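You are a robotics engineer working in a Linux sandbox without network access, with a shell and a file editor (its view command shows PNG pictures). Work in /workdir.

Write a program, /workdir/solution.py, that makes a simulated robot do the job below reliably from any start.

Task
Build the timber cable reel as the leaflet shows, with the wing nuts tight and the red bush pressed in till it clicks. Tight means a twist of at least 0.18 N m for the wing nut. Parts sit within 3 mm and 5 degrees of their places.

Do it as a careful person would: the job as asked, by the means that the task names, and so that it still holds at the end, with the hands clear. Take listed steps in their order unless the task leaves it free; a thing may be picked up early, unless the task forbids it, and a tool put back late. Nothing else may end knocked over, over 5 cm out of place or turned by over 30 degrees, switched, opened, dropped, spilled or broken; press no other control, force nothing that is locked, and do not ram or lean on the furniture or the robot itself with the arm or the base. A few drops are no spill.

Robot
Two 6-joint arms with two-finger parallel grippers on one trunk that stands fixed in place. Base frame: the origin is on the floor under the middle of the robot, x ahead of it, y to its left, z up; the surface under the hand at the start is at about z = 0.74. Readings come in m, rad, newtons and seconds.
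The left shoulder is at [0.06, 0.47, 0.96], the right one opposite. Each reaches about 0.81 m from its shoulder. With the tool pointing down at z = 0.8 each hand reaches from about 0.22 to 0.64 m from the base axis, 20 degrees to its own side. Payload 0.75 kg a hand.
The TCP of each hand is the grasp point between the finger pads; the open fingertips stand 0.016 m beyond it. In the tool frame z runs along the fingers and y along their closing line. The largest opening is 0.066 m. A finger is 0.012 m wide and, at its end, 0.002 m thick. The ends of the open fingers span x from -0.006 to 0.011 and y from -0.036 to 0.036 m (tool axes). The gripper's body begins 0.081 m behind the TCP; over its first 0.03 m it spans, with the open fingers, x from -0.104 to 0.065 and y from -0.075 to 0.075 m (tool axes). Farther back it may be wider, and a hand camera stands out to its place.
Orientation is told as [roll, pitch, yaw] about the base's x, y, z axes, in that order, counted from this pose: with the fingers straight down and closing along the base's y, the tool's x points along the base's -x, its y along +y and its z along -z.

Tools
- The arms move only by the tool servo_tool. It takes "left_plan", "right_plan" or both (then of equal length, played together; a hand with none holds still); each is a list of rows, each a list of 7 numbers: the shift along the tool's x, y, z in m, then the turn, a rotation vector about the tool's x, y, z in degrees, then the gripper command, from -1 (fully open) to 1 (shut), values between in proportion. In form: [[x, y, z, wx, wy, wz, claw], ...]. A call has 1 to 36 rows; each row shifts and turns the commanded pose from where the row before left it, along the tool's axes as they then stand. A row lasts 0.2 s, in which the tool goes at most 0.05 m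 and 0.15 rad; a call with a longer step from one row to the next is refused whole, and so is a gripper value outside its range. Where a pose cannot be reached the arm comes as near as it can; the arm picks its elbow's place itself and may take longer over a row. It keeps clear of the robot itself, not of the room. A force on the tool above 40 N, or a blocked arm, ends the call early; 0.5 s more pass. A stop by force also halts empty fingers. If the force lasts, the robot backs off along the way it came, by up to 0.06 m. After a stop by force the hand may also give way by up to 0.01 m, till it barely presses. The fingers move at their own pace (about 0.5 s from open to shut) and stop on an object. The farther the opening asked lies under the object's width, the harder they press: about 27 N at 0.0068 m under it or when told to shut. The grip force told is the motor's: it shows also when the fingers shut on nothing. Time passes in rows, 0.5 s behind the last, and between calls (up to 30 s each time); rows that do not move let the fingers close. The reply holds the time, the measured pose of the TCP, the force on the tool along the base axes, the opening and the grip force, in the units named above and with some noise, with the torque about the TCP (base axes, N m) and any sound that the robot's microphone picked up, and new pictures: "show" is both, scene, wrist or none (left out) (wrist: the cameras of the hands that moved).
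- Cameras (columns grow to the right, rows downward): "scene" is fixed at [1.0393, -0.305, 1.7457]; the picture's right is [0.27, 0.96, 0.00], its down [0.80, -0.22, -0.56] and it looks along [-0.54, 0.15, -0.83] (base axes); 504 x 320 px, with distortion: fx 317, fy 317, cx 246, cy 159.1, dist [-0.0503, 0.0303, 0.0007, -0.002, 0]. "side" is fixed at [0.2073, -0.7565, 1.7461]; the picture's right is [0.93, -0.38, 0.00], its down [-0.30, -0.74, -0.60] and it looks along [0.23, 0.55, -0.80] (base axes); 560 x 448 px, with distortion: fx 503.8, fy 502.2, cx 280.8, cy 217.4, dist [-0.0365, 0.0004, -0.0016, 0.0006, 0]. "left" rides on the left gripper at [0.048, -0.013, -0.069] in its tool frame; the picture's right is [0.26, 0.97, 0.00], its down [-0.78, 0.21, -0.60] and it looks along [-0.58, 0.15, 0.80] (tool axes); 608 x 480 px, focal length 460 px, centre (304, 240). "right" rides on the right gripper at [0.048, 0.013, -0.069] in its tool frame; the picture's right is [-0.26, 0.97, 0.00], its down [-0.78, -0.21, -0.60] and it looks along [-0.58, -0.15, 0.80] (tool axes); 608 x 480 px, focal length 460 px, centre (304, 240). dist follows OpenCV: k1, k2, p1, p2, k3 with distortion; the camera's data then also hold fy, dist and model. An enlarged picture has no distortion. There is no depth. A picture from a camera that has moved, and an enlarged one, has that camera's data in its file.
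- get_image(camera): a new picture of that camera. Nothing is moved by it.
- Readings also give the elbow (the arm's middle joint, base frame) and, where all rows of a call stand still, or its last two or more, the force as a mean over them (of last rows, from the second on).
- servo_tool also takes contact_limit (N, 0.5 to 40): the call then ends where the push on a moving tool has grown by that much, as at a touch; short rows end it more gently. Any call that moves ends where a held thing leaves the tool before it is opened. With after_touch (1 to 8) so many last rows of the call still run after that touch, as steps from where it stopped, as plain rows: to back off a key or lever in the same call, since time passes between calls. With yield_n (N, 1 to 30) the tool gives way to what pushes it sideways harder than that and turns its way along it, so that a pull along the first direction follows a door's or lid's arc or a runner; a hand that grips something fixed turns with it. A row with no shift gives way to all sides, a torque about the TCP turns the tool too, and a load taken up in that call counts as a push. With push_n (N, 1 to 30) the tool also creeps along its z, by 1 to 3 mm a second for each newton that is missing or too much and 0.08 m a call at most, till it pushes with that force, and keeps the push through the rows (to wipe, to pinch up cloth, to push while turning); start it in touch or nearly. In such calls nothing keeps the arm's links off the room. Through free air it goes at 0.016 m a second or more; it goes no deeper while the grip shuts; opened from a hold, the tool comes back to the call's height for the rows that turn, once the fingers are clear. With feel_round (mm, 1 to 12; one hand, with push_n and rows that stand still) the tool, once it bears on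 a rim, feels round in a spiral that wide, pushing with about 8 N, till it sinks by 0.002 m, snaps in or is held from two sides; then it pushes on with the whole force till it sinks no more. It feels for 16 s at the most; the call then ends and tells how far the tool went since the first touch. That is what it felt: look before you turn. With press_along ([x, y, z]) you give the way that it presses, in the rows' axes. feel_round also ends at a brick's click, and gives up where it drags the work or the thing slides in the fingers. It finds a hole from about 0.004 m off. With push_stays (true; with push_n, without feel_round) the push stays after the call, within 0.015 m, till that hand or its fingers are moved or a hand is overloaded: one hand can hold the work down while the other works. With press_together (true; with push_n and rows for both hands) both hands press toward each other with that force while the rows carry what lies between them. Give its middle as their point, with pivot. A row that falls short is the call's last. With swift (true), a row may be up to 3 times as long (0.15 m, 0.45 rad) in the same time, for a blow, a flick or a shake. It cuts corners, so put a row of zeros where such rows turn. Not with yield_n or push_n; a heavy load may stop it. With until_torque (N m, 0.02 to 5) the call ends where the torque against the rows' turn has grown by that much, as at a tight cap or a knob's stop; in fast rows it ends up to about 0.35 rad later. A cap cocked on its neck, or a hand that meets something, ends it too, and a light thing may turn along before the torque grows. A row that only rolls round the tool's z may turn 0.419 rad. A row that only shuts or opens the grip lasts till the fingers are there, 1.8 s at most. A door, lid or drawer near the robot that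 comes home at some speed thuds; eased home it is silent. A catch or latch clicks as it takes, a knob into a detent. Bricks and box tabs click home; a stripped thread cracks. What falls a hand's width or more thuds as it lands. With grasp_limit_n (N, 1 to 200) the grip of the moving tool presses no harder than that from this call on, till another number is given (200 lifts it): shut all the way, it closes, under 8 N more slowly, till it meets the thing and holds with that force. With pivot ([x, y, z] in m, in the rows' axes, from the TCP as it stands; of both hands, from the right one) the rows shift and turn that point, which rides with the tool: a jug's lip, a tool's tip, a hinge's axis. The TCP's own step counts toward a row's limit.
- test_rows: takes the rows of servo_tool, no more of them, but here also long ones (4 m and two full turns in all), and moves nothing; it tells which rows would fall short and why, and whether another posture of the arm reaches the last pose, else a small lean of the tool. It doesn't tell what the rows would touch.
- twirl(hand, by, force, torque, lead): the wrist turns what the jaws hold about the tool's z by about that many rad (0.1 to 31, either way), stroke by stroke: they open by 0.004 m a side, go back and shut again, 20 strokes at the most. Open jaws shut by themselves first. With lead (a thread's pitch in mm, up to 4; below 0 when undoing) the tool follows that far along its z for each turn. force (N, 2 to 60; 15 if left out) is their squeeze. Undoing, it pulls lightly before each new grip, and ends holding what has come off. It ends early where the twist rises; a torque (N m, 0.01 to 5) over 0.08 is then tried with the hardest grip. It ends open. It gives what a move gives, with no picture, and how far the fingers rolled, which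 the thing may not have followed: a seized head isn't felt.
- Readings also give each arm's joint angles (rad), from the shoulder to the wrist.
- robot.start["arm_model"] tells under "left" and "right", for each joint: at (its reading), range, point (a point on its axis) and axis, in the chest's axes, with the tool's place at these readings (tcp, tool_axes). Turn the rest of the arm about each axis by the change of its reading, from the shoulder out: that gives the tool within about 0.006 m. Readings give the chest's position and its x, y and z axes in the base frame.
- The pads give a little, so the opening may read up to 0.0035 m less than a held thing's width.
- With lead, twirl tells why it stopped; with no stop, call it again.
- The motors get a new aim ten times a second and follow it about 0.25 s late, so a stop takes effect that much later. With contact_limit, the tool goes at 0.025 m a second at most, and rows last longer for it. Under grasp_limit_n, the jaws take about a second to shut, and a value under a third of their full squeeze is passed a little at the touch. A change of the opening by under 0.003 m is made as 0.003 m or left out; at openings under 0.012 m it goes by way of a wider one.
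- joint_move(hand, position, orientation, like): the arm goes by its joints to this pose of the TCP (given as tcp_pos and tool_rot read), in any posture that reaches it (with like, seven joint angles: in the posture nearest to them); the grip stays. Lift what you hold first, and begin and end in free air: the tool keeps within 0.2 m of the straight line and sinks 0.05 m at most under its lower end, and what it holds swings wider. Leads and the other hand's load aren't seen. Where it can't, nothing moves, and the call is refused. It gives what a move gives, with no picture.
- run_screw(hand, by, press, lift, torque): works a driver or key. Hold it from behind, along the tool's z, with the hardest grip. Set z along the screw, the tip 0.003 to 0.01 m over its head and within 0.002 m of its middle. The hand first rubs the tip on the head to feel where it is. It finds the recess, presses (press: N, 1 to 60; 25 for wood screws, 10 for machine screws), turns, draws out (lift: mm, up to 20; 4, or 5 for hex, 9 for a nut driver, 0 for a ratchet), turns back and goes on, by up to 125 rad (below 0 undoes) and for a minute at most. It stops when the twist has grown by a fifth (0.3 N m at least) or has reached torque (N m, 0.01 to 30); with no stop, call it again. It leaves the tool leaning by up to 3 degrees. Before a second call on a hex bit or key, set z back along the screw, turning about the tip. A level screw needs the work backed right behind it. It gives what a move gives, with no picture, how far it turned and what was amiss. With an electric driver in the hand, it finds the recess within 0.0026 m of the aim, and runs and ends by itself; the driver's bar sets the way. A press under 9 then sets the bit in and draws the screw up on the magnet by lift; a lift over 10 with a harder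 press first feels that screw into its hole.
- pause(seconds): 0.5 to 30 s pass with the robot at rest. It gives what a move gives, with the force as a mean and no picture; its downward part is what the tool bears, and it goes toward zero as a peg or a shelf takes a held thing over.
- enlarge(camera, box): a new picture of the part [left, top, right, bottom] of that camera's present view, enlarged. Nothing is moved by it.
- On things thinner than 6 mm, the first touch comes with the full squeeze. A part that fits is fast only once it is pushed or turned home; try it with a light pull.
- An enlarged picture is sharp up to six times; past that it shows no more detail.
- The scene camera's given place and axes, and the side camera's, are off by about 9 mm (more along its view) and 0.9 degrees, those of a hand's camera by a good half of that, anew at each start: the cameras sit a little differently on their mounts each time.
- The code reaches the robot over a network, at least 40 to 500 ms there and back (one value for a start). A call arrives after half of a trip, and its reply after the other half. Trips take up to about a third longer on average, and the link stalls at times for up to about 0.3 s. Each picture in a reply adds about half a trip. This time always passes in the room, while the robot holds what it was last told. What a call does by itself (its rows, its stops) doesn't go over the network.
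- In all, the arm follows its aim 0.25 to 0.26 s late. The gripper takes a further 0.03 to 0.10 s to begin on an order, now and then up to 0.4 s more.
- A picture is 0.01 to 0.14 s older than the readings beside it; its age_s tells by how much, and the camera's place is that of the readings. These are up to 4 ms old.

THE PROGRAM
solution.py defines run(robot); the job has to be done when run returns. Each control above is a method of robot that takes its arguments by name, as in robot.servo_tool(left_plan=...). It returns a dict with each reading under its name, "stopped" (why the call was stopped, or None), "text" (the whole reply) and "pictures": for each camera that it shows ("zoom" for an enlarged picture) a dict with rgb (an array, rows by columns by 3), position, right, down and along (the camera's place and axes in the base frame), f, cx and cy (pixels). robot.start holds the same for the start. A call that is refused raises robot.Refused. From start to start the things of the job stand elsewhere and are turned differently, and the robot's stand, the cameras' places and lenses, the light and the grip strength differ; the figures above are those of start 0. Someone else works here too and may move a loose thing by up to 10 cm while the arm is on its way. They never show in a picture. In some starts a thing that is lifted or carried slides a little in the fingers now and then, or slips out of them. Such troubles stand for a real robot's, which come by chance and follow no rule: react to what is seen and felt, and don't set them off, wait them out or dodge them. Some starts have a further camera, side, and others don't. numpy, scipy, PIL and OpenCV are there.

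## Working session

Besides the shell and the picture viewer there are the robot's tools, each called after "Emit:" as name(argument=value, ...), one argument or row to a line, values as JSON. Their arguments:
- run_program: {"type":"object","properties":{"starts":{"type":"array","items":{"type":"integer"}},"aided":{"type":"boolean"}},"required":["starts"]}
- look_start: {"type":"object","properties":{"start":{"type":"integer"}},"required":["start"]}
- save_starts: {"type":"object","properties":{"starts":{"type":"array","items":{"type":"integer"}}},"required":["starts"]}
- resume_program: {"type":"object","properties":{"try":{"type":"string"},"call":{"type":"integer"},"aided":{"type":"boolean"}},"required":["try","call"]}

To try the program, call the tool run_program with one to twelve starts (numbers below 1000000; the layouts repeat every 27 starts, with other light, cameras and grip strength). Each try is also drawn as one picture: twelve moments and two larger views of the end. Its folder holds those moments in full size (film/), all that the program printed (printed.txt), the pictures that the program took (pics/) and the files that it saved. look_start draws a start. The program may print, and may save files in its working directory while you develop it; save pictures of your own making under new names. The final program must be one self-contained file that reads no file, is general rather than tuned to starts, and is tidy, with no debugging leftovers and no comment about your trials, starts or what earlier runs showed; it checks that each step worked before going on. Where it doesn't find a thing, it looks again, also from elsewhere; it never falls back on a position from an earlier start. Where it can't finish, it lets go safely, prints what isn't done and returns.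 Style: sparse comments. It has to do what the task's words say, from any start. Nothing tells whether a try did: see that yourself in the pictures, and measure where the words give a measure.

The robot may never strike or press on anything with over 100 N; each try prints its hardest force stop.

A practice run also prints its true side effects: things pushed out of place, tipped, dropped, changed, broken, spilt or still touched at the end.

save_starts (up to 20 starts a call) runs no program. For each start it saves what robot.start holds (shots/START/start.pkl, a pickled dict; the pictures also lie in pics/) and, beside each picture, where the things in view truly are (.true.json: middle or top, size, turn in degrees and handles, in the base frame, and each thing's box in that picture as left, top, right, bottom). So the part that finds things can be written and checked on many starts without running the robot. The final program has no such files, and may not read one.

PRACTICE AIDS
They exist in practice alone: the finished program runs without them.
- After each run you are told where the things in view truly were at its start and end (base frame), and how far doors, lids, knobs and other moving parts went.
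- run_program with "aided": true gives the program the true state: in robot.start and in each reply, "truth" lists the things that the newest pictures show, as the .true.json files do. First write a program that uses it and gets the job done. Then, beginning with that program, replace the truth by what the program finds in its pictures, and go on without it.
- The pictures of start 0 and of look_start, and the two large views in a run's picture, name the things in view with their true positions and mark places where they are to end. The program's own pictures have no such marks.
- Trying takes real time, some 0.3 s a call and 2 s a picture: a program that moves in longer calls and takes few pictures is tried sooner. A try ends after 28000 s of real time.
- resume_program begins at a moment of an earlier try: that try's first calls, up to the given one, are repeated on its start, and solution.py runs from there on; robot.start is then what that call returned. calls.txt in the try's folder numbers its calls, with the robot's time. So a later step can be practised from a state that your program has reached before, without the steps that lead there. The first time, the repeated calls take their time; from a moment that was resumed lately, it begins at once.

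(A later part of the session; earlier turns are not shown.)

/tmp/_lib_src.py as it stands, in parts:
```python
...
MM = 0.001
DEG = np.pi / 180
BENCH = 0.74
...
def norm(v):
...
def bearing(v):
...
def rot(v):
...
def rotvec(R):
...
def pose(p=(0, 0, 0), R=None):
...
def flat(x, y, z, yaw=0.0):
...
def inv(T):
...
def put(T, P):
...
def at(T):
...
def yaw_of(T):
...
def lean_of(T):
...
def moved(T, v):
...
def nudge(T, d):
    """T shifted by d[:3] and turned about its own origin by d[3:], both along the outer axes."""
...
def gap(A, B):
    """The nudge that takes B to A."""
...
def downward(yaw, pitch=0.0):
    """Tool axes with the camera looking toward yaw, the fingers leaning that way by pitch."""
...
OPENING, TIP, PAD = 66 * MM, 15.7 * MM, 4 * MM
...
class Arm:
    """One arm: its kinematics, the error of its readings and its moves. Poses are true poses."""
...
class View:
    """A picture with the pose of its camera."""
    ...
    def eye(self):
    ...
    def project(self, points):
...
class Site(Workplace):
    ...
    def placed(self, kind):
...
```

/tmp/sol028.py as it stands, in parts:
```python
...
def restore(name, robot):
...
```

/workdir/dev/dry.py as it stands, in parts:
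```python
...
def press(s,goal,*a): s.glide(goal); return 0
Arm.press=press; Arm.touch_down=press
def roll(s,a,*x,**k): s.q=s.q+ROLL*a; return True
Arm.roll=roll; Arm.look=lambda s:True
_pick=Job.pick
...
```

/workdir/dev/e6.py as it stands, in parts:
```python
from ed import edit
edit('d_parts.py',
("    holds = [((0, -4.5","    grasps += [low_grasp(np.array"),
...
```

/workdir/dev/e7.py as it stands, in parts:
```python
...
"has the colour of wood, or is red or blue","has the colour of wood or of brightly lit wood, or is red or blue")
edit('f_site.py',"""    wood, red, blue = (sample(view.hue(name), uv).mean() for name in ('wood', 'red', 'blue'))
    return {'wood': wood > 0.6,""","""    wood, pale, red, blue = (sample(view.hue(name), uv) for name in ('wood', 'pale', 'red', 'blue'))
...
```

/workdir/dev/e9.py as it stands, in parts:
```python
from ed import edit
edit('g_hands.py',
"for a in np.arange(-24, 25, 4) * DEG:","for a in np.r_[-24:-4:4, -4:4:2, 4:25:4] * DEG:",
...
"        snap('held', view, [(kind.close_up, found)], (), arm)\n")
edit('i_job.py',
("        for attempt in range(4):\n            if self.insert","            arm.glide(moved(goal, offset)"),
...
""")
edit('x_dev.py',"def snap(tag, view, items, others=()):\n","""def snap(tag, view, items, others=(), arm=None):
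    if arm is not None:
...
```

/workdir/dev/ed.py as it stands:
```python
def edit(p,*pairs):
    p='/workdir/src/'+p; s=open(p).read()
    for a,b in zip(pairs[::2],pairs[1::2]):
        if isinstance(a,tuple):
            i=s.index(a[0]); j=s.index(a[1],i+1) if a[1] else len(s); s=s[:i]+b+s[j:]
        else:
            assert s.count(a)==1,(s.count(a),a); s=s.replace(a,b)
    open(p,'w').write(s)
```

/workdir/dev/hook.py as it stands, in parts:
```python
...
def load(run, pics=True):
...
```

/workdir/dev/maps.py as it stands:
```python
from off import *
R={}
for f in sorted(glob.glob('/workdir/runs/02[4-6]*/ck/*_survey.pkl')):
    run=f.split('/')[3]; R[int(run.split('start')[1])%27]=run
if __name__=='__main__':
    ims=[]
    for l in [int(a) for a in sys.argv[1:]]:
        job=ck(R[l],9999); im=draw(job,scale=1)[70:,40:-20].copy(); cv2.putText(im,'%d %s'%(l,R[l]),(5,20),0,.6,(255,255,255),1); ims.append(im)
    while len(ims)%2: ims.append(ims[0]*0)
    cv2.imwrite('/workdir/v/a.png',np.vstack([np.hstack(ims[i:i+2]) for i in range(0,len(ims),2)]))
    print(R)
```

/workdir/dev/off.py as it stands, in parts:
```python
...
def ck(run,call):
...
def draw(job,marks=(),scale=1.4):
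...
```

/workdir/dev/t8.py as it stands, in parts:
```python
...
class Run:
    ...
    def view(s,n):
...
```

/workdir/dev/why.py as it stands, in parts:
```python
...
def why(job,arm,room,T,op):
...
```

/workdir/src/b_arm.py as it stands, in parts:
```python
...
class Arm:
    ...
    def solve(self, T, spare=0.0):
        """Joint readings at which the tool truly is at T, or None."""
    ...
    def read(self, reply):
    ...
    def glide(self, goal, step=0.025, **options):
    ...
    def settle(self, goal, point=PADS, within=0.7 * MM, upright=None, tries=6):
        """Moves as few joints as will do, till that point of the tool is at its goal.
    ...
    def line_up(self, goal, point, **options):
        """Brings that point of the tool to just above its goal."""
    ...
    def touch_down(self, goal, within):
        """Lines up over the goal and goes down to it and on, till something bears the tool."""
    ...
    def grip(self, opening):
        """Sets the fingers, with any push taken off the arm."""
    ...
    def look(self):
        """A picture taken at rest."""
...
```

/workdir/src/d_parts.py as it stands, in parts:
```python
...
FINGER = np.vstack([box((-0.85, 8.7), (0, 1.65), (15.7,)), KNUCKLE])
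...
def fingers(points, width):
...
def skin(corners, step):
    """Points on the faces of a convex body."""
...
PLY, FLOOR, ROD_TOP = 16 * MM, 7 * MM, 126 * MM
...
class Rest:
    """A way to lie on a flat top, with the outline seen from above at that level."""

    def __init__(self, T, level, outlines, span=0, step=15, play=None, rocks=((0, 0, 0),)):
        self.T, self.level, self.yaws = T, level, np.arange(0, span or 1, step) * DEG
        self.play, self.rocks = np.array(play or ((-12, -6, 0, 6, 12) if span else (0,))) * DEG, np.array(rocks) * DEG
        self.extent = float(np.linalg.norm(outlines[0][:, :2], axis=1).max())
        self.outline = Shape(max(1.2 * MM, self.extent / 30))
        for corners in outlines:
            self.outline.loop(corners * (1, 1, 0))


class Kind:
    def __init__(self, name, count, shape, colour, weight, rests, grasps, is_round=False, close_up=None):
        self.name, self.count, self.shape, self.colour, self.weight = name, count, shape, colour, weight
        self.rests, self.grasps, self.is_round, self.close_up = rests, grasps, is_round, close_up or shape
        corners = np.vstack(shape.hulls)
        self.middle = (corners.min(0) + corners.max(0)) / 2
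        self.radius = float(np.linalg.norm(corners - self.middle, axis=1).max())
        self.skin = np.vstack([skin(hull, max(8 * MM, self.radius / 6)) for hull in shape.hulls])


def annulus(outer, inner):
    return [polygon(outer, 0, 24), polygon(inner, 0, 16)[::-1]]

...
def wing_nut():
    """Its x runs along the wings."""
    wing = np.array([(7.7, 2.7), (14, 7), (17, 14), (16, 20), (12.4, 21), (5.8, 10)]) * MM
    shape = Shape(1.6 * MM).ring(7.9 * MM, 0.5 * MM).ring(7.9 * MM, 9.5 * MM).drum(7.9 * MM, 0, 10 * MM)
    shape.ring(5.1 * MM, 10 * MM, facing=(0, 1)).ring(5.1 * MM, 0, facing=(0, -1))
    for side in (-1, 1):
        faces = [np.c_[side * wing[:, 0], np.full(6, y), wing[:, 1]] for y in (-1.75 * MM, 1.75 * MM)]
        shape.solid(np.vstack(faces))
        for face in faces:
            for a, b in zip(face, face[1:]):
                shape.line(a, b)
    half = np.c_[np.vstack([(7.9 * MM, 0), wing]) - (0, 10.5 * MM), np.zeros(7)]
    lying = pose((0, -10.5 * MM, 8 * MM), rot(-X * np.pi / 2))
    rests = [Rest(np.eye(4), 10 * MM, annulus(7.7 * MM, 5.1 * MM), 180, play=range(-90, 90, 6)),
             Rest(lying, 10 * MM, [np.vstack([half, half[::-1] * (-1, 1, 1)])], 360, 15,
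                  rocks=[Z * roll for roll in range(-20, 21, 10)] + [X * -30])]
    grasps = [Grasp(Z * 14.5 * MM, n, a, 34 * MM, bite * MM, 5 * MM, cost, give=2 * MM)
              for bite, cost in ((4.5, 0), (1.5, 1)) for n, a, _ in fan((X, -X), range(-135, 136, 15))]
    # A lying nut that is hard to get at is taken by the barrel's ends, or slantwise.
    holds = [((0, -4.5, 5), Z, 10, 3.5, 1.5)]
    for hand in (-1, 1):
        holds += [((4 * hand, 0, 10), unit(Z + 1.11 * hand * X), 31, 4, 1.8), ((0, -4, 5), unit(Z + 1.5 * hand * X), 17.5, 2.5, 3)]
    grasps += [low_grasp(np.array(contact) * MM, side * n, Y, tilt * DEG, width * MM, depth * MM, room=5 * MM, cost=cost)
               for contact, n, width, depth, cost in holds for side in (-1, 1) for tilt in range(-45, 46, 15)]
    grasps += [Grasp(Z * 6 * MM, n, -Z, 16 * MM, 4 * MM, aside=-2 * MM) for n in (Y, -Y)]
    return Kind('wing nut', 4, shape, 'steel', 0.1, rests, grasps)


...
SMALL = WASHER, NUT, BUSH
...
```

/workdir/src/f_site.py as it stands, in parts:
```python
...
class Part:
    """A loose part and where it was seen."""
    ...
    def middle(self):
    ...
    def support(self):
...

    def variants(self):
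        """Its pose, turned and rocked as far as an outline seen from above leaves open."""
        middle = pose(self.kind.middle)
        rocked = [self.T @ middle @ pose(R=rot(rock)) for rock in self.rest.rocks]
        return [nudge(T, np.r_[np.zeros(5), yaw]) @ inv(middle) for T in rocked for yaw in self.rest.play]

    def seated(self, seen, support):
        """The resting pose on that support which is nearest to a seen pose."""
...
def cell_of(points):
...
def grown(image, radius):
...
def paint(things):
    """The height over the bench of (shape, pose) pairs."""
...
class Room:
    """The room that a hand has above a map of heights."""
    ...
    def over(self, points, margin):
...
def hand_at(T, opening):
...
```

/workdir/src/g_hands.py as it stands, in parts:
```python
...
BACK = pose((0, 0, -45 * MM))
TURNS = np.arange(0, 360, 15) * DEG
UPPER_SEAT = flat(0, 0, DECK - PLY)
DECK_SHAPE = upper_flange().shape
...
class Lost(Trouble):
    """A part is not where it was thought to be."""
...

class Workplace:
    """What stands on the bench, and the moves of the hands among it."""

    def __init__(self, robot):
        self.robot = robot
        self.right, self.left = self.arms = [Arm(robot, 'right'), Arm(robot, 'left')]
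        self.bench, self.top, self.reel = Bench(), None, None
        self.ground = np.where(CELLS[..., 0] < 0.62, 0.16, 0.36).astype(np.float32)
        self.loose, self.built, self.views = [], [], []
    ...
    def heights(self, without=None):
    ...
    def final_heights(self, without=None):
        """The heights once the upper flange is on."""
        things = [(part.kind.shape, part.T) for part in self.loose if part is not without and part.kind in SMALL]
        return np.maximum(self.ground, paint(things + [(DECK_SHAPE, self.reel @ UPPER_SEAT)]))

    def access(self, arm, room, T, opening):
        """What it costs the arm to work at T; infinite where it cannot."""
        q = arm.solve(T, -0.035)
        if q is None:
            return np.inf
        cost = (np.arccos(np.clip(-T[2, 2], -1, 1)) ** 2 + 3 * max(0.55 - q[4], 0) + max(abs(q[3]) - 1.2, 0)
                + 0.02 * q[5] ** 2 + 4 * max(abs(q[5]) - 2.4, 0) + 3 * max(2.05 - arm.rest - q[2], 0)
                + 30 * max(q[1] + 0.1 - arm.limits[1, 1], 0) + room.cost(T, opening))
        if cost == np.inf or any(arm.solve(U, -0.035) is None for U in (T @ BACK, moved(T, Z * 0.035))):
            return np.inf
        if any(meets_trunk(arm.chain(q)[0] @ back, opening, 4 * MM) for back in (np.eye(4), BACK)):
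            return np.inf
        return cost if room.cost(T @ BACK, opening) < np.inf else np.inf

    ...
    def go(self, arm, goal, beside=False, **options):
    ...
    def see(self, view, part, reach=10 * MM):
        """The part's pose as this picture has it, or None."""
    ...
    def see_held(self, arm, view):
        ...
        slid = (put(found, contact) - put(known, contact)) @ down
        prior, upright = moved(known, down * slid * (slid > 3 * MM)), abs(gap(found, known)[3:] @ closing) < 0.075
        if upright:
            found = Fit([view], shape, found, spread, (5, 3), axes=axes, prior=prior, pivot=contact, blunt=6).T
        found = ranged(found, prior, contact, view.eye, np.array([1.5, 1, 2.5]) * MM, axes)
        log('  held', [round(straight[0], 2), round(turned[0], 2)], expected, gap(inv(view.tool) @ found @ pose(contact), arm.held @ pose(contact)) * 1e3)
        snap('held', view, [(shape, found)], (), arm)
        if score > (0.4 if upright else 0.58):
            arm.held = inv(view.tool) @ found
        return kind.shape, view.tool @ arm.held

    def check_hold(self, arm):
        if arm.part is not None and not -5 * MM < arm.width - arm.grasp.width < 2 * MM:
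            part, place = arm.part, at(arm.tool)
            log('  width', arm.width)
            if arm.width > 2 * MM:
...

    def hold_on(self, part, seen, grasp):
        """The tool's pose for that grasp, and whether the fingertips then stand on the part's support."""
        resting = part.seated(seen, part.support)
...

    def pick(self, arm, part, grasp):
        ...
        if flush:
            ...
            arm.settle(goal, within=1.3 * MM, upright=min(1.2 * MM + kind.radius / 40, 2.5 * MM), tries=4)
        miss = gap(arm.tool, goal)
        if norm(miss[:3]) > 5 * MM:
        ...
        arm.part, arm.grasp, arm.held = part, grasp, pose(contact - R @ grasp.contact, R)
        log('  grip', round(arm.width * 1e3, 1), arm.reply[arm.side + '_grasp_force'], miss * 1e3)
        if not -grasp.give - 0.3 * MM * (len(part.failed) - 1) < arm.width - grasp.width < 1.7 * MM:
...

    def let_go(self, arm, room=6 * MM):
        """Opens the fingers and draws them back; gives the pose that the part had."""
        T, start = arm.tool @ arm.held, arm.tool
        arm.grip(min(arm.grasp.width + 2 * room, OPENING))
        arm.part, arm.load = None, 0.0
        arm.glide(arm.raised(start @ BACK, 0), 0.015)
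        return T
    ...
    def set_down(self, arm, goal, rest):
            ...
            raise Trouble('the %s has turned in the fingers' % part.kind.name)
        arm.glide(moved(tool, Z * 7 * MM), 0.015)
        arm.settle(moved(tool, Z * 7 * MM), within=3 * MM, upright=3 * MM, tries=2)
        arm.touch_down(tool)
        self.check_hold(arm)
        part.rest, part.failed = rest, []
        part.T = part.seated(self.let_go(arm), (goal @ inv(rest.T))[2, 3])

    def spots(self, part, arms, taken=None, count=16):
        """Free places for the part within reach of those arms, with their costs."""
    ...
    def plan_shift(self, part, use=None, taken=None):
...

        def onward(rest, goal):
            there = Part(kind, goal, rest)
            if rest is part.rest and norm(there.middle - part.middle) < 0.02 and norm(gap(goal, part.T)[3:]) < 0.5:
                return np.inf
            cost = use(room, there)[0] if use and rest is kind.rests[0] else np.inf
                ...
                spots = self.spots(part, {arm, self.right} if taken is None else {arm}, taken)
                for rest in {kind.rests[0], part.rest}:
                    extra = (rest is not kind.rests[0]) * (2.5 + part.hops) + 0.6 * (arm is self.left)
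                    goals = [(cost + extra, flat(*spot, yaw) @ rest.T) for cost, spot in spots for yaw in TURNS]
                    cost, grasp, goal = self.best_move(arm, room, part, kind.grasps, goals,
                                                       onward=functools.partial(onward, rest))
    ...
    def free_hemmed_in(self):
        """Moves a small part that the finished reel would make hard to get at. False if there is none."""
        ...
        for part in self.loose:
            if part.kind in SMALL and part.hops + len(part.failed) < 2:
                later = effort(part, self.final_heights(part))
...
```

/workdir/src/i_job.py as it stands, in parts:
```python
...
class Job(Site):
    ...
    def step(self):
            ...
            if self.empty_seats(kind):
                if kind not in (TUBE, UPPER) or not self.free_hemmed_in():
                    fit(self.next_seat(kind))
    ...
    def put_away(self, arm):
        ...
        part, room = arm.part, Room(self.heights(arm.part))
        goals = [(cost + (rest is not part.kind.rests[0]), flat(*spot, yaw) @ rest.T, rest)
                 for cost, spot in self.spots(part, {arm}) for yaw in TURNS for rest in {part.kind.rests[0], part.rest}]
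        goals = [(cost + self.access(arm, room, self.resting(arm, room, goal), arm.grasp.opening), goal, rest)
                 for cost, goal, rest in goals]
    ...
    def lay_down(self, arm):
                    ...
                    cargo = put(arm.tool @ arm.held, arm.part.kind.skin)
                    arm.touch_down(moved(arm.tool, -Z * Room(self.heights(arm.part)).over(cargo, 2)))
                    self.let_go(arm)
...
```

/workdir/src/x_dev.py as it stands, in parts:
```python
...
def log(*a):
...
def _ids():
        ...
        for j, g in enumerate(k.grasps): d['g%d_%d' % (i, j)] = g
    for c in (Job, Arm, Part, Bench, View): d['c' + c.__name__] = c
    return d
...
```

```bash
cd /workdir/dev; cat > e11.py <<'EOF'
from ed import edit
edit('d_parts.py',
("    \"\"\"A way to lie on a flat top", "        self.play, self.rocks"),
'''    """A way to lie on a flat top, with the outline seen from above at that level."""

    def __init__(self, T, level, outlines, span=0, step=15, play=None, rocks=((0, 0, 0),), leans=()):
        self.T, self.level, self.yaws = T, level, np.arange(0, span or 1, step) * DEG
        self.releases = [(0, T)] + [(0.3, lean) for lean in leans]
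''',
"""    rests = [Rest(np.eye(4), 10 * MM, annulus(7.7 * MM, 5.1 * MM), 180, play=range(-90, 90, 6)),
""",
"""    # Let go on the edge of its barrel, it falls upright.
    leans = [pose(Z * 3.2 * MM, rot(X * side * 24 * DEG)) for side in (-1, 1)]
    rests = [Rest(np.eye(4), 10 * MM, annulus(7.7 * MM, 5.1 * MM), 180, play=range(-90, 90, 6), leans=leans),
""",
"""34 * MM, bite * MM, 5 * MM, cost, give=2 * MM)
              for bite, cost in ((4.5, 0), (1.5, 1)) for n, a, _ in fan""",
"""34 * MM, bite * MM, 5 * MM, cost + 0.7 * (0.7 < abs(tilt) < 1.2), give=2 * MM)
              for bite, cost in ((4.5, 0), (1.5, 1)) for n, a, tilt in fan""",
"""        self.skin = np.vstack([skin(hull, max(8 * MM, self.radius / 6)) for hull in shape.hulls])
""",
"""        self.skin = np.vstack([skin(hull, max(8 * MM, self.radius / 6)) for hull in shape.hulls])

    def lowest(self, T):
        return float(put(T, self.skin)[:, 2].min())
""")
edit('f_site.py',
"    def variants(self):",
'''    def rests(self):
        """The ways in which it may be set down."""
        return {self.kind.rests[0], self.rest} if self.rest in self.kind.rests else self.kind.rests

    def variants(self):''')
edit('g_hands.py',
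("        \"\"\"The heights once the upper flange is on.", "    def access("),
'''        """The heights once the upper flange is on and the reel has slid about a little."""
        things = [(part.kind.shape, part.T) for part in self.loose if part is not without and part.kind in SMALL]
        deck = grown(paint([(DECK_SHAPE, self.reel @ UPPER_SEAT)]), 0.024)
        return np.max([self.ground, paint(things), deck], axis=0)

''',
"""            arm.held = inv(view.tool) @ found
        return""",
"""            arm.held = inv(view.tool) @ found
            if kind is STAVE:
                # The flat pads square it up, so a slant seen across them is mostly an error of sight.
                slant = (arm.held[:3, :3] @ arm.grasp.T[:3, 1])[2]
                turn = X * (np.clip(0.55 * slant, -0.007, 0.007) - slant)
                arm.held = nudge(arm.held @ pose(contact), np.r_[0, 0, 0, turn]) @ pose(-contact)
        return""",
("    def hold_on(", "        miss = gap(arm.tool, goal)"),
'''    def hold_on(self, arm, part, seen, grasp):
        """The tool's pose for that grasp, and whether the fingertips then stand on the part's support."""
        rolled = rotvec(seen[:3, :3] @ part.seated(seen, part.support)[:3, :3].T)
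        for share in (0.4, 0.7, 1):
            goal = nudge(seen @ pose(grasp.contact), np.r_[0, 0, 0, -share * rolled]) @ pose(-grasp.contact) @ grasp.T
            if all(arm.solve(goal @ pose(-Z * back), -0.05) is not None for back in (0, 0.025)):
                break
        tips = put(goal, np.vstack(fingers(FINGER, arm.opening)))
        lowest = tips[tips[:, 2].argmin()]
        floor = BENCH + self.heights(part)[cell_of(lowest)] + put(seen, part.kind.middle)[2] - part.middle[2]
        flush = lowest[2] < floor + 4 * MM
        return moved(goal, Z * (floor - lowest[2]) * flush), flush

    def pick(self, arm, part, grasp):
        kind, room, tool = part.kind, Room(self.heights(part)), part.T @ grasp.T
        log('pick', arm.side, kind.name, at(part.T) * 1e3, 'tilt', round(grasp.tilt / DEG), 'q', arm.solve(part.T @ grasp.T))
        part.failed.append(grasp)
        wider = [min(grasp.opening + more * MM, OPENING) for more in (8, 4)]
        arm.opening = next((opening for opening in wider if room.over(hand_at(tool, opening)[0], 6) > -0.4 * MM
                            and room.cost(tool, opening) + room.cost(tool @ BACK, opening) < np.inf), grasp.opening)
        self.go(arm, tool @ BACK, rest=1, show='wrist')
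        seen = self.see(arm.look(), part)
        seen = self.see(arm.look(), part, 25 * MM) if seen is None else seen
        if seen is None:
            raise Lost(part, part.middle)
        goal, flush = self.hold_on(arm, part, seen, grasp)
        part.T = part.seated(seen, part.support)
        skin_at = put(inv(goal) @ seen, kind.skin)
        nearest = skin_at[np.abs(skin_at[:, 0] - PAD) < 12 * MM, 2].min(initial=TIP)
        before = goal @ pose(-Z * np.clip(TIP - nearest + 3 * MM, 11 * MM, 25 * MM))
        arm.glide(before, 0.018)
        arm.settle(before, within=2 * MM, upright=3.5 * MM, tries=2)
        if flush:
            arm.touch_down(goal, 1.2 * MM)
        else:
            arm.glide(goal, 0.01)
            arm.settle(goal, within=1.3 * MM, upright=min(1.2 * MM + kind.radius / 40, 2.5 * MM), tries=4)
''',
"        log('  grip', round(arm.width * 1e3, 1), arm.reply[arm.side + '_grasp_force'], miss * 1e3)",
"        log('  grip', round(arm.width * 1e3, 1), arm.reply[arm.side + '_grasp_force'], miss * 1e3, flush, round(norm(at(before) - at(goal)) * 1e3))",
"""        arm.grip(min(arm.grasp.width + 2 * room, OPENING))
        arm.part, arm.load = None, 0.0
""",
"""        arm.load = 0.0
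        arm.grip(min(arm.grasp.width + 2 * room, OPENING))
        arm.part = None
""",
"""        arm.glide(moved(tool, Z * 7 * MM), 0.015)
        arm.settle(moved(tool, Z * 7 * MM), within=3 * MM, upright=3 * MM, tries=2)
        arm.touch_down(tool)
""", """        arm.touch_down(tool, 3 * MM)
""",
"part.T = part.seated(self.let_go(arm), (goal @ inv(rest.T))[2, 3])", "part.T = part.seated(self.let_go(arm), part.kind.lowest(goal))",
("        def onward(rest, goal):", "            if rest is part.rest and"),
'''        def onward(rest, goal):
            there = Part(kind, goal, rest)
            there.T = there.seated(goal, kind.lowest(goal))
''',
"norm(gap(goal, part.T)[3:]) < 0.5:", "norm(gap(there.T, part.T)[3:]) < 0.5:",
("                for rest in {kind.rests[0], part.rest}:\n                    extra", "                    cost, grasp, goal = self.best_move"),
'''                for rest in part.rests():
                    extra = (rest is not kind.rests[0]) * (2.5 + part.hops) + 0.6 * (arm is self.left)
                    goals = [(cost + extra, goal) for cost, goal in placings(spots, rest)]
''',
"""class Workplace:""",
'''def placings(spots, rest):
    """Costs and poses in which to let a part go at those spots; on the reel, only parts that stand."""
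    return [(cost + more, flat(*spot, yaw) @ T) for cost, spot in spots for yaw in TURNS for more, T in rest.releases
            if spot[2] < BENCH + PLY or lean_of(rest.T) < 0.1]


class Workplace:''',
"part.kind in SMALL and part.hops + len(part.failed) < 2:", "part.kind in SMALL and part.begun is None and part.hops + len(part.failed) < 3:",
)
edit('i_job.py',
"""        goals = [(cost + (rest is not part.kind.rests[0]), flat(*spot, yaw) @ rest.T, rest)
                 for cost, spot in self.spots(part, {arm}) for yaw in TURNS for rest in {part.kind.rests[0], part.rest}]
""",
"""        spots = self.spots(part, {arm})
        goals = [(cost + (rest is not part.kind.rests[0]), goal, rest)
                 for rest in part.rests() for cost, goal in placings(spots, rest)]
""",
"arm.touch_down(moved(arm.tool, -Z * Room(self.heights(arm.part)).over(cargo, 2)))",
"arm.touch_down(moved(arm.tool, -Z * Room(self.heights(arm.part)).over(cargo, 2)), 0.01)",
"if kind not in (TUBE, UPPER) or not self.free_hemmed_in():", "if kind not in (TUBE, UPPER, NUT) or not self.free_hemmed_in():",
)
edit('x_dev.py', "for c in (Job, Arm, Part, Bench, View):", "for c in (Job, Arm, Part, Bench, View, Rest, Shape):")
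s=open('dry.py').read()
s=s.replace("Arm.press=press; Arm.touch_down=press","Arm.press=press\ndef td(s,goal,w): s.line_up(goal,PADS); s.q=s.solve(goal,-.06)\nArm.touch_down=td")
open('dry.py','w').write(s)
EOF
python3 e11.py; time python3 dry.py 0 2>&1 | tail -40
```

```text
 0/0 built 19 picks tu1 st16 up1 wa8 wi8 bu2 cpu 32 
 1/0 built 19 picks tu1 st16 up1 wa7 wi9 bu1 cpu 41 
 2/0 built 19 picks tu1 st16 up1 wa6 wi9 bu1 cpu 38 
 3/0 built 19 picks tu1 st16 up1 wa8 wi8 bu2 cpu 33 
 4/0 built 19 picks tu1 st16 up1 wa8 wi9 bu2 cpu 37 
 5/0 built 19 picks tu1 st16 up1 wa7 wi9 bu2 cpu 41 
 6/0 built 19 picks tu1 st16 up1 wa8 wi8 bu1 cpu 29 
 7/0 built 19 picks tu1 st16 up1 wa7 wi10 bu1 cpu 50 
 8/0 built 19 picks tu1 st16 up1 wa8 wi9 bu2 cpu 47 
 9/0 built 19 picks tu1 st16 up1 wa8 wi9 bu2 cpu 37 
10/0 built 19 picks tu1 st16 up1 wa7 wi9 bu2 cpu 39 
11/0 built 19 picks tu1 st16 up1 wa8 wi10 bu1 cpu 39 
12/0 built 19 picks tu2 st16 up1 wa7 wi9 bu1 cpu 32 
13/0 built 19 picks tu1 st16 up1 wa8 wi9 bu1 cpu 30 
14/0 built 19 picks tu1 st16 up1 wa8 wi9 bu2 cpu 31 
15/0 built 19 picks tu1 st16 up1 wa8 wi10 bu1 cpu 48 
16/0 built 19 picks tu1 st16 up1 wa8 wi10 bu2 cpu 54 
17/0 built 17 picks tu1 st16 up1 wa6 wi7 bu1 cpu 38  Trouble('no hand can move the wing nut')[('wing', [0.632, -0.032])]
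18/0 built 19 picks tu1 st16 up1 wa6 wi9 bu1 cpu 46 
19/0 built 19 picks tu1 st16 up1 wa7 wi8 bu2 cpu 37 
20/0 built 19 picks tu1 st16 up1 wa8 wi8 bu2 cpu 32 
21/0 built 19 picks tu1 st16 up1 wa6 wi9 bu2 cpu 34 
22/0 built 19 picks tu1 st16 up1 wa8 wi8 bu1 cpu 22 
23/0 built 19 picks tu1 st16 up1 wa8 wi10 bu1 cpu 33 
24/0 built 19 picks tu1 st16 up1 wa8 wi9 bu2 cpu 28 
25/0 built 19 picks tu2 st16 up1 wa8 wi8 bu2 cpu 28 
26/0 built 19 picks tu1 st16 up1 wa8 wi9 bu2 cpu 35 
real	9m17.353s
user	16m18.868s
sys	0m10.484s
```

```bash
cd /workdir/dev; cat why.py; cat > w17.py <<'EOF'
from maps import *
job=ck(R[17],9999); print(R[17])
for p in job.placed(NUT): print(p.middle, np.degrees(yaw_of(p.T)), [round(norm((p.middle-a.base)[:2]),3) for a in job.arms])
p=min(job.placed(NUT),key=lambda p:norm(p.middle[:2]-(.632,-.032)))
room=Room(job.heights(p))
for a in job.arms:
    print(a.side,a.base,np.degrees(bearing(p.middle-a.base)))
    for yaw in range(-30,31,15):
      for t in (40,45,50,55,60):
        for flip in (0,1):
            Rm=downward(bearing(p.middle-a.base)+yaw*DEG,t*DEG)@rot(Z*np.pi*flip)
            T=pose(p.middle*(1,1,0)+Z*(BENCH+.0)-Rm@(8.7*MM if flip else -0.85*MM,0,TIP),Rm)
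            q=a.solve(T,-.035); q2=a.solve(T,-.15)
            if q2 is not None: print(yaw,t,flip,q is not None,q2,room.cost(T,.044),job.access(a,room,T,.044))
cv2.imwrite('/workdir/v/a.png',draw(job))
EOF
python3 w17.py; grep -h "wing\|TROUBLE" ../runs/025_start44/dbg.txt | tail -20
```

```text
from maps import *
import collections
def why(job,arm,room,T,op):
    q=arm.solve(T,-.035)
    if q is None: return 'solve'
    if any(meets_trunk(arm.chain(q)[0]@b,op,4*MM) for b in (np.eye(4),BACK)): return 'trunk'
    tips,body=hand_at(T,op)
    if room.over(tips,2)<-.4*MM: return 'tips'
    if room.over(body,6)<3*MM: return 'body'
    for n,U in (('back',T@BACK),('up',moved(T,Z*.035))):
        if arm.solve(U,-.035) is None: return n
    if room.cost(T@BACK,op)==np.inf: return 'backroom'
    return 'ok'
if __name__=='__main__':
  for a in sys.argv[1:]:
    job=restore('/tmp/dry_%s.pkl'%a,Rob())
    for p in [p for p in job.loose if p.kind is job.loose[0].kind or p.kind is NUT]:
      room=Room(job.heights(p)); print(a,p.kind.name,p.middle,[(round(norm((p.middle-arm.base)[:2]),2),dict(collections.Counter(why(job,arm,room,p.T@g.T,g.opening) for g in p.kind.grasps))) for arm in job.arms])
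025_start44
[ 0.48 -0.04  0.75] -141.32307022101782 [0.6, 0.657]
[ 0.31 -0.07  0.75] -157.84723868025927 [0.472, 0.599]
[0.49 0.25 0.75] 67.9123679675916 [0.839, 0.485]
[ 0.63 -0.03  0.75] 92.8545240242099 [0.72, 0.761]
right [ 0.06 -0.47  0.96] 37.44179344473964
-30 50 0 False [ 0.8   1.28  0.67 -0.93  0.63  1.27] inf inf
-30 50 1 False [ 0.8   1.27  0.71 -0.97  0.61 -1.83] inf inf
-30 55 0 False [ 0.81  1.27  0.76 -1.17  0.59  1.5 ] inf inf
-30 55 1 False [ 0.81  1.27  0.78 -1.2   0.58 -1.6 ] inf inf
-30 60 0 False [ 0.82  1.27  0.81 -1.4   0.58  1.73] inf inf
-30 60 1 False [ 0.82  1.27  0.83 -1.43  0.58 -1.38] inf inf
-15 40 0 False [ 0.71  1.24  0.66 -0.4   0.59  0.56] inf inf
-15 40 1 False [ 0.72  1.22  0.73 -0.43  0.55 -2.54] inf inf
-15 45 0 False [ 0.72  1.19  0.8  -0.59  0.43  0.76] inf inf
-15 45 1 False [ 0.73  1.18  0.85 -0.63  0.4  -2.33] inf inf
-15 50 0 True [ 0.73  1.17  0.91 -0.9   0.32  1.07] inf inf
-15 50 1 True [ 0.73  1.17  0.94 -0.97  0.31 -2.  ] inf inf
-15 55 0 True [ 0.74  1.16  0.98 -1.36  0.27  1.53] inf inf
-15 55 1 True [ 0.74  1.16  1.01 -1.45  0.27 -1.52] inf inf
-15 60 0 True [ 0.74  1.17  1.03 -1.84  0.29  2.01] inf inf
-15 60 1 True [ 0.74  1.17  1.05 -1.9   0.3  -1.06] inf inf
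0 40 0 False [ 0.65  1.21  0.73 -0.03  0.49  0.01] inf inf
0 45 0 True [ 0.65  1.16  0.87 -0.03  0.31  0.01] inf inf
0 50 0 False [ 0.65  1.14  0.97 -0.03  0.14  0.01] inf inf
15 40 0 False [ 0.59  1.24  0.66  0.34  0.59 -0.55] inf inf
15 40 1 False [0.59 1.22 0.73 0.37 0.55 2.55] inf inf
15 45 0 False [ 0.58  1.19  0.8   0.53  0.43 -0.74] inf inf
15 45 1 False [0.58 1.18 0.85 0.57 0.4  2.35] inf inf
15 50 0 True [ 0.58  1.17  0.91  0.84  0.32 -1.06] inf inf
15 50 1 True [0.57 1.17 0.94 0.91 0.31 2.01] inf inf
15 55 0 True [ 0.57  1.16  0.98  1.31  0.27 -1.52] inf inf
15 55 1 True [0.57 1.16 1.01 1.39 0.27 1.53] inf inf
15 60 0 True [ 0.56  1.17  1.03  1.78  0.29 -2.  ] inf inf
15 60 1 True [0.56 1.17 1.05 1.85 0.3  1.08] inf inf
30 50 0 False [ 0.51  1.28  0.67  0.88  0.63 -1.25] inf inf
30 50 1 False [0.51 1.27 0.71 0.91 0.61 1.84] inf inf
30 55 0 False [ 0.5   1.27  0.76  1.11  0.59 -1.48] inf inf
30 55 1 False [0.49 1.27 0.78 1.14 0.58 1.61] inf inf
30 60 0 False [ 0.49  1.27  0.81  1.34  0.58 -1.71] inf inf
30 60 1 False [0.48 1.27 0.83 1.37 0.58 1.39] inf inf
left [0.06 0.47 0.96] -41.26660950282619
34 111   found wing nut 0.79 [476.3 -38.  751. ] 1 True
34 111   found wing nut 0.69 [314.5 -72.2 751. ] 1 True
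34 111   found wing nut 0.68 [491.9 248.9 751. ] 1 True
34 111   found wing nut 0.6 [632.1 -31.9 751. ] 1 True
```

View /workdir/v/a.png

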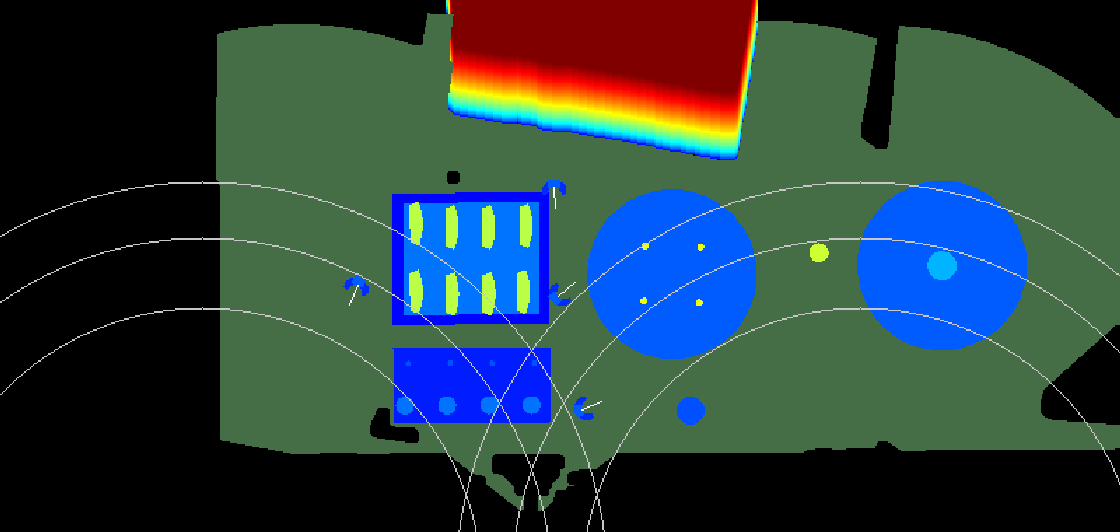

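```bash
cd /workdir; ls shots | tr '\n' ' '; ls shots/17 shots/17/pics 2>/dev/null; ls runs/025_start44 runs/025_start44/pics | head -40; python3 - <<'EOF'
import pickle,numpy as np
for s in (0,17):
    try:
        st=pickle.load(open('/workdir/shots/%d/start.pkl'%s,'rb'))
        print(st['chest position'], st['arm_model']['right']['range'])
    except Exception as e: print(e)
EOF
```

```text
0 1 10 11 12 13 14 15 16 17 18 19 2 20 21 22 23 24 25 26 27 28 29 3 4 5 6 7 8 9 shots/17:
pics
start.pkl

shots/17/pics:
000_left.json
000_left.png
000_left.true.json
000_right.json
000_right.png
000_right.true.json
000_scene.json
000_scene.png
000_scene.true.json
000_side.json
000_side.png
000_side.true.json
runs/025_start44:
calls.txt
ck
dbg.txt
film
film.png
log.pkl
pics
printed.txt
snaps.pkl
solution.py

runs/025_start44/pics:
000_left.json
000_left.png
000_right.json
000_right.png
000_scene.json
000_scene.png
000_side.json
000_side.png
004_scene.json
004_scene.png
005_side.json
005_side.png
006_right.json
006_right.png
007_right.json
007_right.png
009_right.json
009_right.png
010_right.json
010_right.png
011_right.json
011_right.png
013_right.json
013_right.png
014_right.json
014_right.png
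016_right.json
[0.0001, 0.0002, 0.9599] [[-3.05433, 3.05433], [-1.81514, 1.22173], [0.0, 0.0], [0.03491, 3.10669], [-3.05433, 3.05433], [-1.8326, 2.19911], [-3.05433, 3.05433]]
[-0.0001, -0.0001, 0.9597] [[-3.05433, 3.05433], [-1.81514, 1.22173], [0.0, 0.0], [0.03491, 3.10669], [-3.05433, 3.05433], [-1.8326, 2.19911], [-3.05433, 3.05433]]
```

```bash
cd /workdir/dev; cat > w17.py <<'EOF'
from why import *
job=ck(R[17],9999)
p=min(job.placed(NUT),key=lambda p:norm(p.middle[:2]-(.632,-.032)))
job.loose=[q for q in job.loose if q.kind is NUT]
room=Room(job.heights(p)); a=job.right
for i,g in enumerate(NUT.grasps):
    T=p.T@g.T; w=why(job,a,room,T,g.opening)
    if w!='solve' or a.solve(T,-.1) is not None:
        tips,body=hand_at(T,g.opening); print(i,g.width,w,a.solve(T,-.2),round(room.over(tips,2)*1e3,1),round(room.over(body,6)*1e3,1),np.degrees(np.arccos(-T[2,2])).round())
L=load('025_start44'); best=[]
for n,name,k,r in L:
    for c,pp in r['pictures'].items():
        if c in('left','right') and 'file' in pp:
            v=View(pic(pp)); u=v.project(p.middle)
            if 60<u[0]<540 and 60<u[1]<330: best.append((norm(v.eye-p.middle),n,v,u))
best.sort(key=first); ims=[]
for d,n,v,u in best[:4]:
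    x,y=u.astype(int); ims.append(cv2.resize(np.ascontiguousarray(v.rgb[y-60:y+60,x-60:x+60,::-1]),None,fx=3,fy=3,interpolation=cv2.INTER_CUBIC))
cv2.imwrite('/workdir/v/a.png',np.hstack(ims))
EOF
python3 w17.py
```

```text
124 0.031 tips [0.62 1.18 0.82 0.28 0.36 2.75] -5.2 -121.6 45.0
125 0.031 solve [ 0.63  1.19  0.77  0.25  0.4  -0.36] -5.1 -5.5 45.0
139 0.0175 solve [ 0.65  1.18  0.77 -0.05  0.39  0.04] 4.8 13.7 45.0
```

View /workdir/v/a.png

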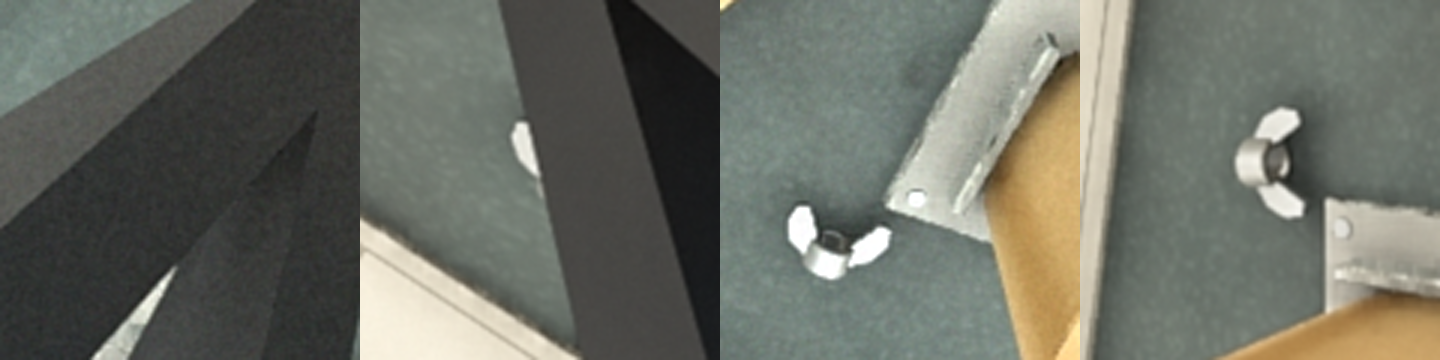

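```bash
cd /workdir/dev; python3 - <<'EOF'
from ed import edit
edit('d_parts.py',"for side in (-1, 1) for tilt in range(-45, 46, 15)]","for side in (-1, 1)\n               for tilt in (-49, -45, -30, -15, 0, 15, 30, 45, 49)]")
EOF
python3 dry.py 0 17; for s in 81 82 93 98 90 89; do echo == $s; grep -n "TROUBLE" ../keep/028_start$s/dbg.txt | cut -c1-110 | head -12; done; cat tt2.py
```

```text
17/0 built 17 picks tu1 st16 up1 wa6 wi7 bu1 cpu 35  Trouble('no hand can move the wing nut')[('wing', [0.632, -0.032])]
== 81
178:228 510 TROUBLE Trouble('the fingers missed the stave')
184:232 520 TROUBLE Lost('the stave was lost from sight')
355:450 1020 TROUBLE Lost('the tube was lost from sight')
360:507 1270 TROUBLE Trouble('a tube cannot be found')
368:565 1460 TROUBLE Trouble('a tube cannot be found')
375:624 1656 TROUBLE Trouble('a tube cannot be found')
384:687 1873 TROUBLE Trouble('a tube cannot be found')
390:745 2066 TROUBLE Trouble('a tube cannot be found')
399:806 2263 TROUBLE Trouble('a tube cannot be found')
405:866 2462 TROUBLE Trouble('a tube cannot be found')
411:924 2654 TROUBLE Trouble('a tube cannot be found')
418:983 2844 TROUBLE Trouble('a tube cannot be found')
== 82
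78:81 242 TROUBLE Lost('the stave was lost from sight')
307:389 893 TROUBLE Lost('the tube was lost from sight')
311:445 1132 TROUBLE Trouble('the left arm was stopped on its way')
319:504 1328 TROUBLE Trouble('the left arm was stopped on its way')
324:560 1517 TROUBLE Trouble('the left arm was stopped on its way')
330:618 1716 TROUBLE Trouble('a tube cannot be found')
336:675 1910 TROUBLE Trouble('the left arm was stopped on its way')
342:733 2108 TROUBLE Trouble('a tube cannot be found')
347:789 2291 TROUBLE Trouble('the left arm was stopped on its way')
353:846 2479 TROUBLE Trouble('the left arm was stopped on its way')
357:901 2660 TROUBLE Trouble('the left arm was stopped on its way')
363:958 2847 TROUBLE Trouble('the left arm was stopped on its way')
== 93
99:110 263 TROUBLE Lost('the stave was lost from sight')
148:244 748 TROUBLE Trouble('the stave does not go in')
244:384 948 TROUBLE Trouble('the stave does not go in')
303:477 1082 TROUBLE Trouble('the stave does not go in')
359:546 1202 TROUBLE Lost('the stave was lost from sight')
403:674 1697 TROUBLE Trouble('the stave does not go in')
443:774 2063 TROUBLE Trouble('no hand can move the stave')
447:774 2063 TROUBLE Trouble('no hand can move the stave')
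451:774 2063 TROUBLE Trouble('no hand can move the stave')
455:774 2063 TROUBLE Trouble('no hand can move the stave')
459:774 2063 TROUBLE Trouble('no hand can move the stave')
463:774 2063 TROUBLE Trouble('no hand can move the stave')
== 98
181:227 541 TROUBLE Trouble('the fingers missed the stave')
272:346 796 TROUBLE Trouble('the fingers missed the stave')
279:351 809 TROUBLE Lost('the stave was lost from sight')
287:425 1233 TROUBLE Trouble('a stave cannot be found')
298:487 1527 TROUBLE Trouble('a stave cannot be found')
308:549 1827 TROUBLE Trouble('a stave cannot be found')
318:611 2111 TROUBLE Trouble('a stave cannot be found')
329:674 2403 TROUBLE Trouble('a stave cannot be found')
342:741 2718 TROUBLE Trouble('a stave cannot be found')
353:804 3015 TROUBLE Trouble('a stave cannot be found')
364:867 3283 TROUBLE Trouble('a stave cannot be found')
378:933 3568 TROUBLE Trouble('a stave cannot be found')
== 90
380:452 918 TROUBLE Trouble('the fingers missed the washer')
498:616 1221 TROUBLE Moved('the reel was lost from sight')
580:747 1470 TROUBLE Trouble('the fingers missed the wing nut')
727:985 1917 TROUBLE Trouble('the fingers missed the wing nut')
734:989 1929 TROUBLE Lost('the wing nut was lost from sight')
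758:1017 1984 TROUBLE Trouble('the fingers missed the wing nut')
765:1021 1993 TROUBLE Lost('the wing nut was lost from sight')
771:1088 2415 TROUBLE Trouble('a wing nut cannot be found')
775:1145 2689 TROUBLE Trouble('a wing nut cannot be found')
781:1205 2984 TROUBLE Trouble('a wing nut cannot be found')
786:1264 3272 TROUBLE Trouble('a wing nut cannot be found')
790:1325 3569 TROUBLE Trouble('a wing nut cannot be found')
== 89
461:552 1225 TROUBLE Lost('the wing nut was lost from sight')
484:580 1294 TROUBLE Trouble('the fingers missed the wing nut')
491:584 1302 TROUBLE Lost('the wing nut was lost from sight')
642:889 2274 TROUBLE Trouble('the fingers missed the wing nut')
652:899 2295 TROUBLE Trouble('the wing nut sits badly in the fingers')
655:900 2301 TROUBLE Lost('the wing nut was lost from sight')
663:955 2697 TROUBLE Trouble('the right hand cannot go straight there')
669:956 2706 TROUBLE Trouble('the right hand cannot go straight there')
746:1114 3206 TROUBLE Trouble('a wing nut cannot be found')
751:1171 3509 TROUBLE Trouble('a wing nut cannot be found')
756:1228 3814 TROUBLE Trouble('a wing nut cannot be found')
759:1283 4111 TROUBLE Trouble('a wing nut cannot be found')
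import sys
from hook import load
L=load('/workdir/keep/'+sys.argv[1]); lo,hi=int(sys.argv[2]),int(sys.argv[3]); names=sys.argv[4].split(',') if len(sys.argv)>4 else ['']
last={}
for n,name,k,r in L:
    if r.get('truth') and r['pictures']:
        cur=[(t['name'],tuple(t['centre']),t.get('tilt'),t.get('yaw')) for t in r['truth'] if any(x in t['name'] for x in names)]
        if lo<=n<=hi: print(n,[c for c in cur if c not in last])
        last=set(cur)
```

```bash
cd /workdir/dev; python3 - <<'EOF'
from why import *
job=restore('/tmp/dry_17_0.pkl',Rob())
p=min(job.placed(NUT),key=lambda p:norm(p.middle[:2]-(.632,-.032)))
room=Room(job.heights(p)); a=job.right; print(at(job.reel))
for i,g in enumerate(NUT.grasps):
    T=p.T@g.T; w=why(job,a,room,T,g.opening)
    if w!='solve' or a.solve(T,-.1) is not None:
        tips,body=hand_at(T,g.opening); print(i,g.width,w,a.solve(T,-.2),round(room.over(tips,2)*1e3,1),round(room.over(body,6)*1e3,1),np.degrees(np.arccos(-T[2,2])).round())
room=Room(job.ground); print('ground only')
for i,g in enumerate(NUT.grasps):
    T=p.T@g.T; w=why(job,a,room,T,g.opening)
    if w!='solve' or a.solve(T,-.1) is not None:
        tips,body=hand_at(T,g.opening); print(i,g.width,w,a.solve(T,-.2),round(room.over(tips,2)*1e3,1),round(room.over(body,6)*1e3,1),np.degrees(np.arccos(-T[2,2])).round())
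EOF
python3 tr.py 028_start82 441 446 | cut -c1-330; python3 - <<'EOF'
from hook import load
L=load('/workdir/keep/028_start82')
for n,name,k,r in L:
    if r.get('stopped'): print(n,r['stopped'],r['left_tcp_pos'],r['left_tool_rot'],r['left_contact_force'],r['left_joint angles'], r['text'][:300].replace('\n',' | '))
EOF
```

```text
[ 0.48 -0.25  0.74]
137 0.031 tips [0.62 1.18 0.82 0.28 0.36 2.75] -5.2 -109.6 45.0
138 0.031 tips [0.62 1.15 0.91 0.46 0.24 2.56] -7.7 -120.6 49.0
139 0.031 tips [ 0.62  1.16  0.87  0.41  0.27 -0.52] -4.4 -18.3 49.0
140 0.031 solve [ 0.63  1.19  0.77  0.25  0.4  -0.36] -5.1 3.8 45.0
157 0.0175 body [ 0.65  1.15  0.87 -0.07  0.25  0.06] 4.7 -6.3 49.0
158 0.0175 solve [ 0.65  1.18  0.77 -0.05  0.39  0.04] 4.8 9.4 45.0
ground only
137 0.031 tips [0.62 1.18 0.82 0.28 0.36 2.75] -5.2 4.4 45.0
138 0.031 tips [0.62 1.15 0.91 0.46 0.24 2.56] -7.7 -6.6 49.0
139 0.031 tips [ 0.62  1.16  0.87  0.41  0.27 -0.52] -4.4 17.3 49.0
140 0.031 solve [ 0.63  1.19  0.77  0.25  0.4  -0.36] -5.1 24.2 45.0
157 0.0175 back [ 0.65  1.15  0.87 -0.07  0.25  0.06] 4.7 22.8 49.0
158 0.0175 solve [ 0.65  1.18  0.77 -0.05  0.39  0.04] 4.8 29.7 45.0
441 l 17 sum [35.2 77.9  7.9] [-15.1  -0.1 102.3] c-1.00 p [ 172.8  399.8 1033.5] rot [-0.    0.2  -1.63] F [ 3. -4.  3.] w65.9 t1115.5  
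442 l 20 sum [-91.5  -3.1 -14.3] [  18.9   -0.8 -127.5] c-1.00 p [ 252.4  346.1 1032.5] rot [0.   0.21 0.61] F [-4.  1. -2.] w65.9 t1121.1  
443 l 17 sum [38.9 79.5  4.8] [-16.1   0.  102.2] c-1.00 p [ 229.4  442.9 1035.4] rot [-0.    0.19 -1.19] F [ 5. -3.  3.] w65.9 t1126.2  
444 l 14 sum [  7.8 -51.8 131.9] [ 13.9   0.  -84. ] c-1.00 p [175.5 410.3 913.6] rot [-0.    0.19  0.22] F [0. 0. 4.] w65.9 t1130.7  
445 l 3 sum [ 2.8 -1.3  8.4] [ 0.5  0.8 -3.8] c-1.00 p [175.3 410.3 913.4] rot [-0.    0.19  0.22] F [0. 1. 4.] w65.9 t1131.8  
446 l 15 sum [ -32.6  197.1 -133.1] [ -1.3 -10.4  12.5] c-1.00 p [ 192.6  618.5 1024.9] rot [-0.02  0.01  0.02] F [-2. -2. -3.] w65.9 t1137.0  
81 stopped in row 4 (right hand): the held thing left the tool; the commanded pose is now the measured one [0.1945, 0.6204, 1.0279] [-0.007, -0.007, 0.019] [0.8, 0.1, -0.2] [-0.852, -0.518, 0.0, 2.164, 0.009, 1.497, -0.834] clock: 241.7 | left_tcp_pos: [0.1945, 0.6204, 1.0279] | left_tool_rot: [-0.007, -0.007, 0.019] | left_contact_force: [0.8, 0.1, -0.2] | left_wrist_torque: [0.0, 0.04, -0.03] | left_width: 0.0659 | left_grasp_force: 0.0 | left_joint angles: [-0.852, -0.518, 0.0, 2.164, 0.009, 1.497, -0.834] | left_elbow: [-0.0041, 0
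```

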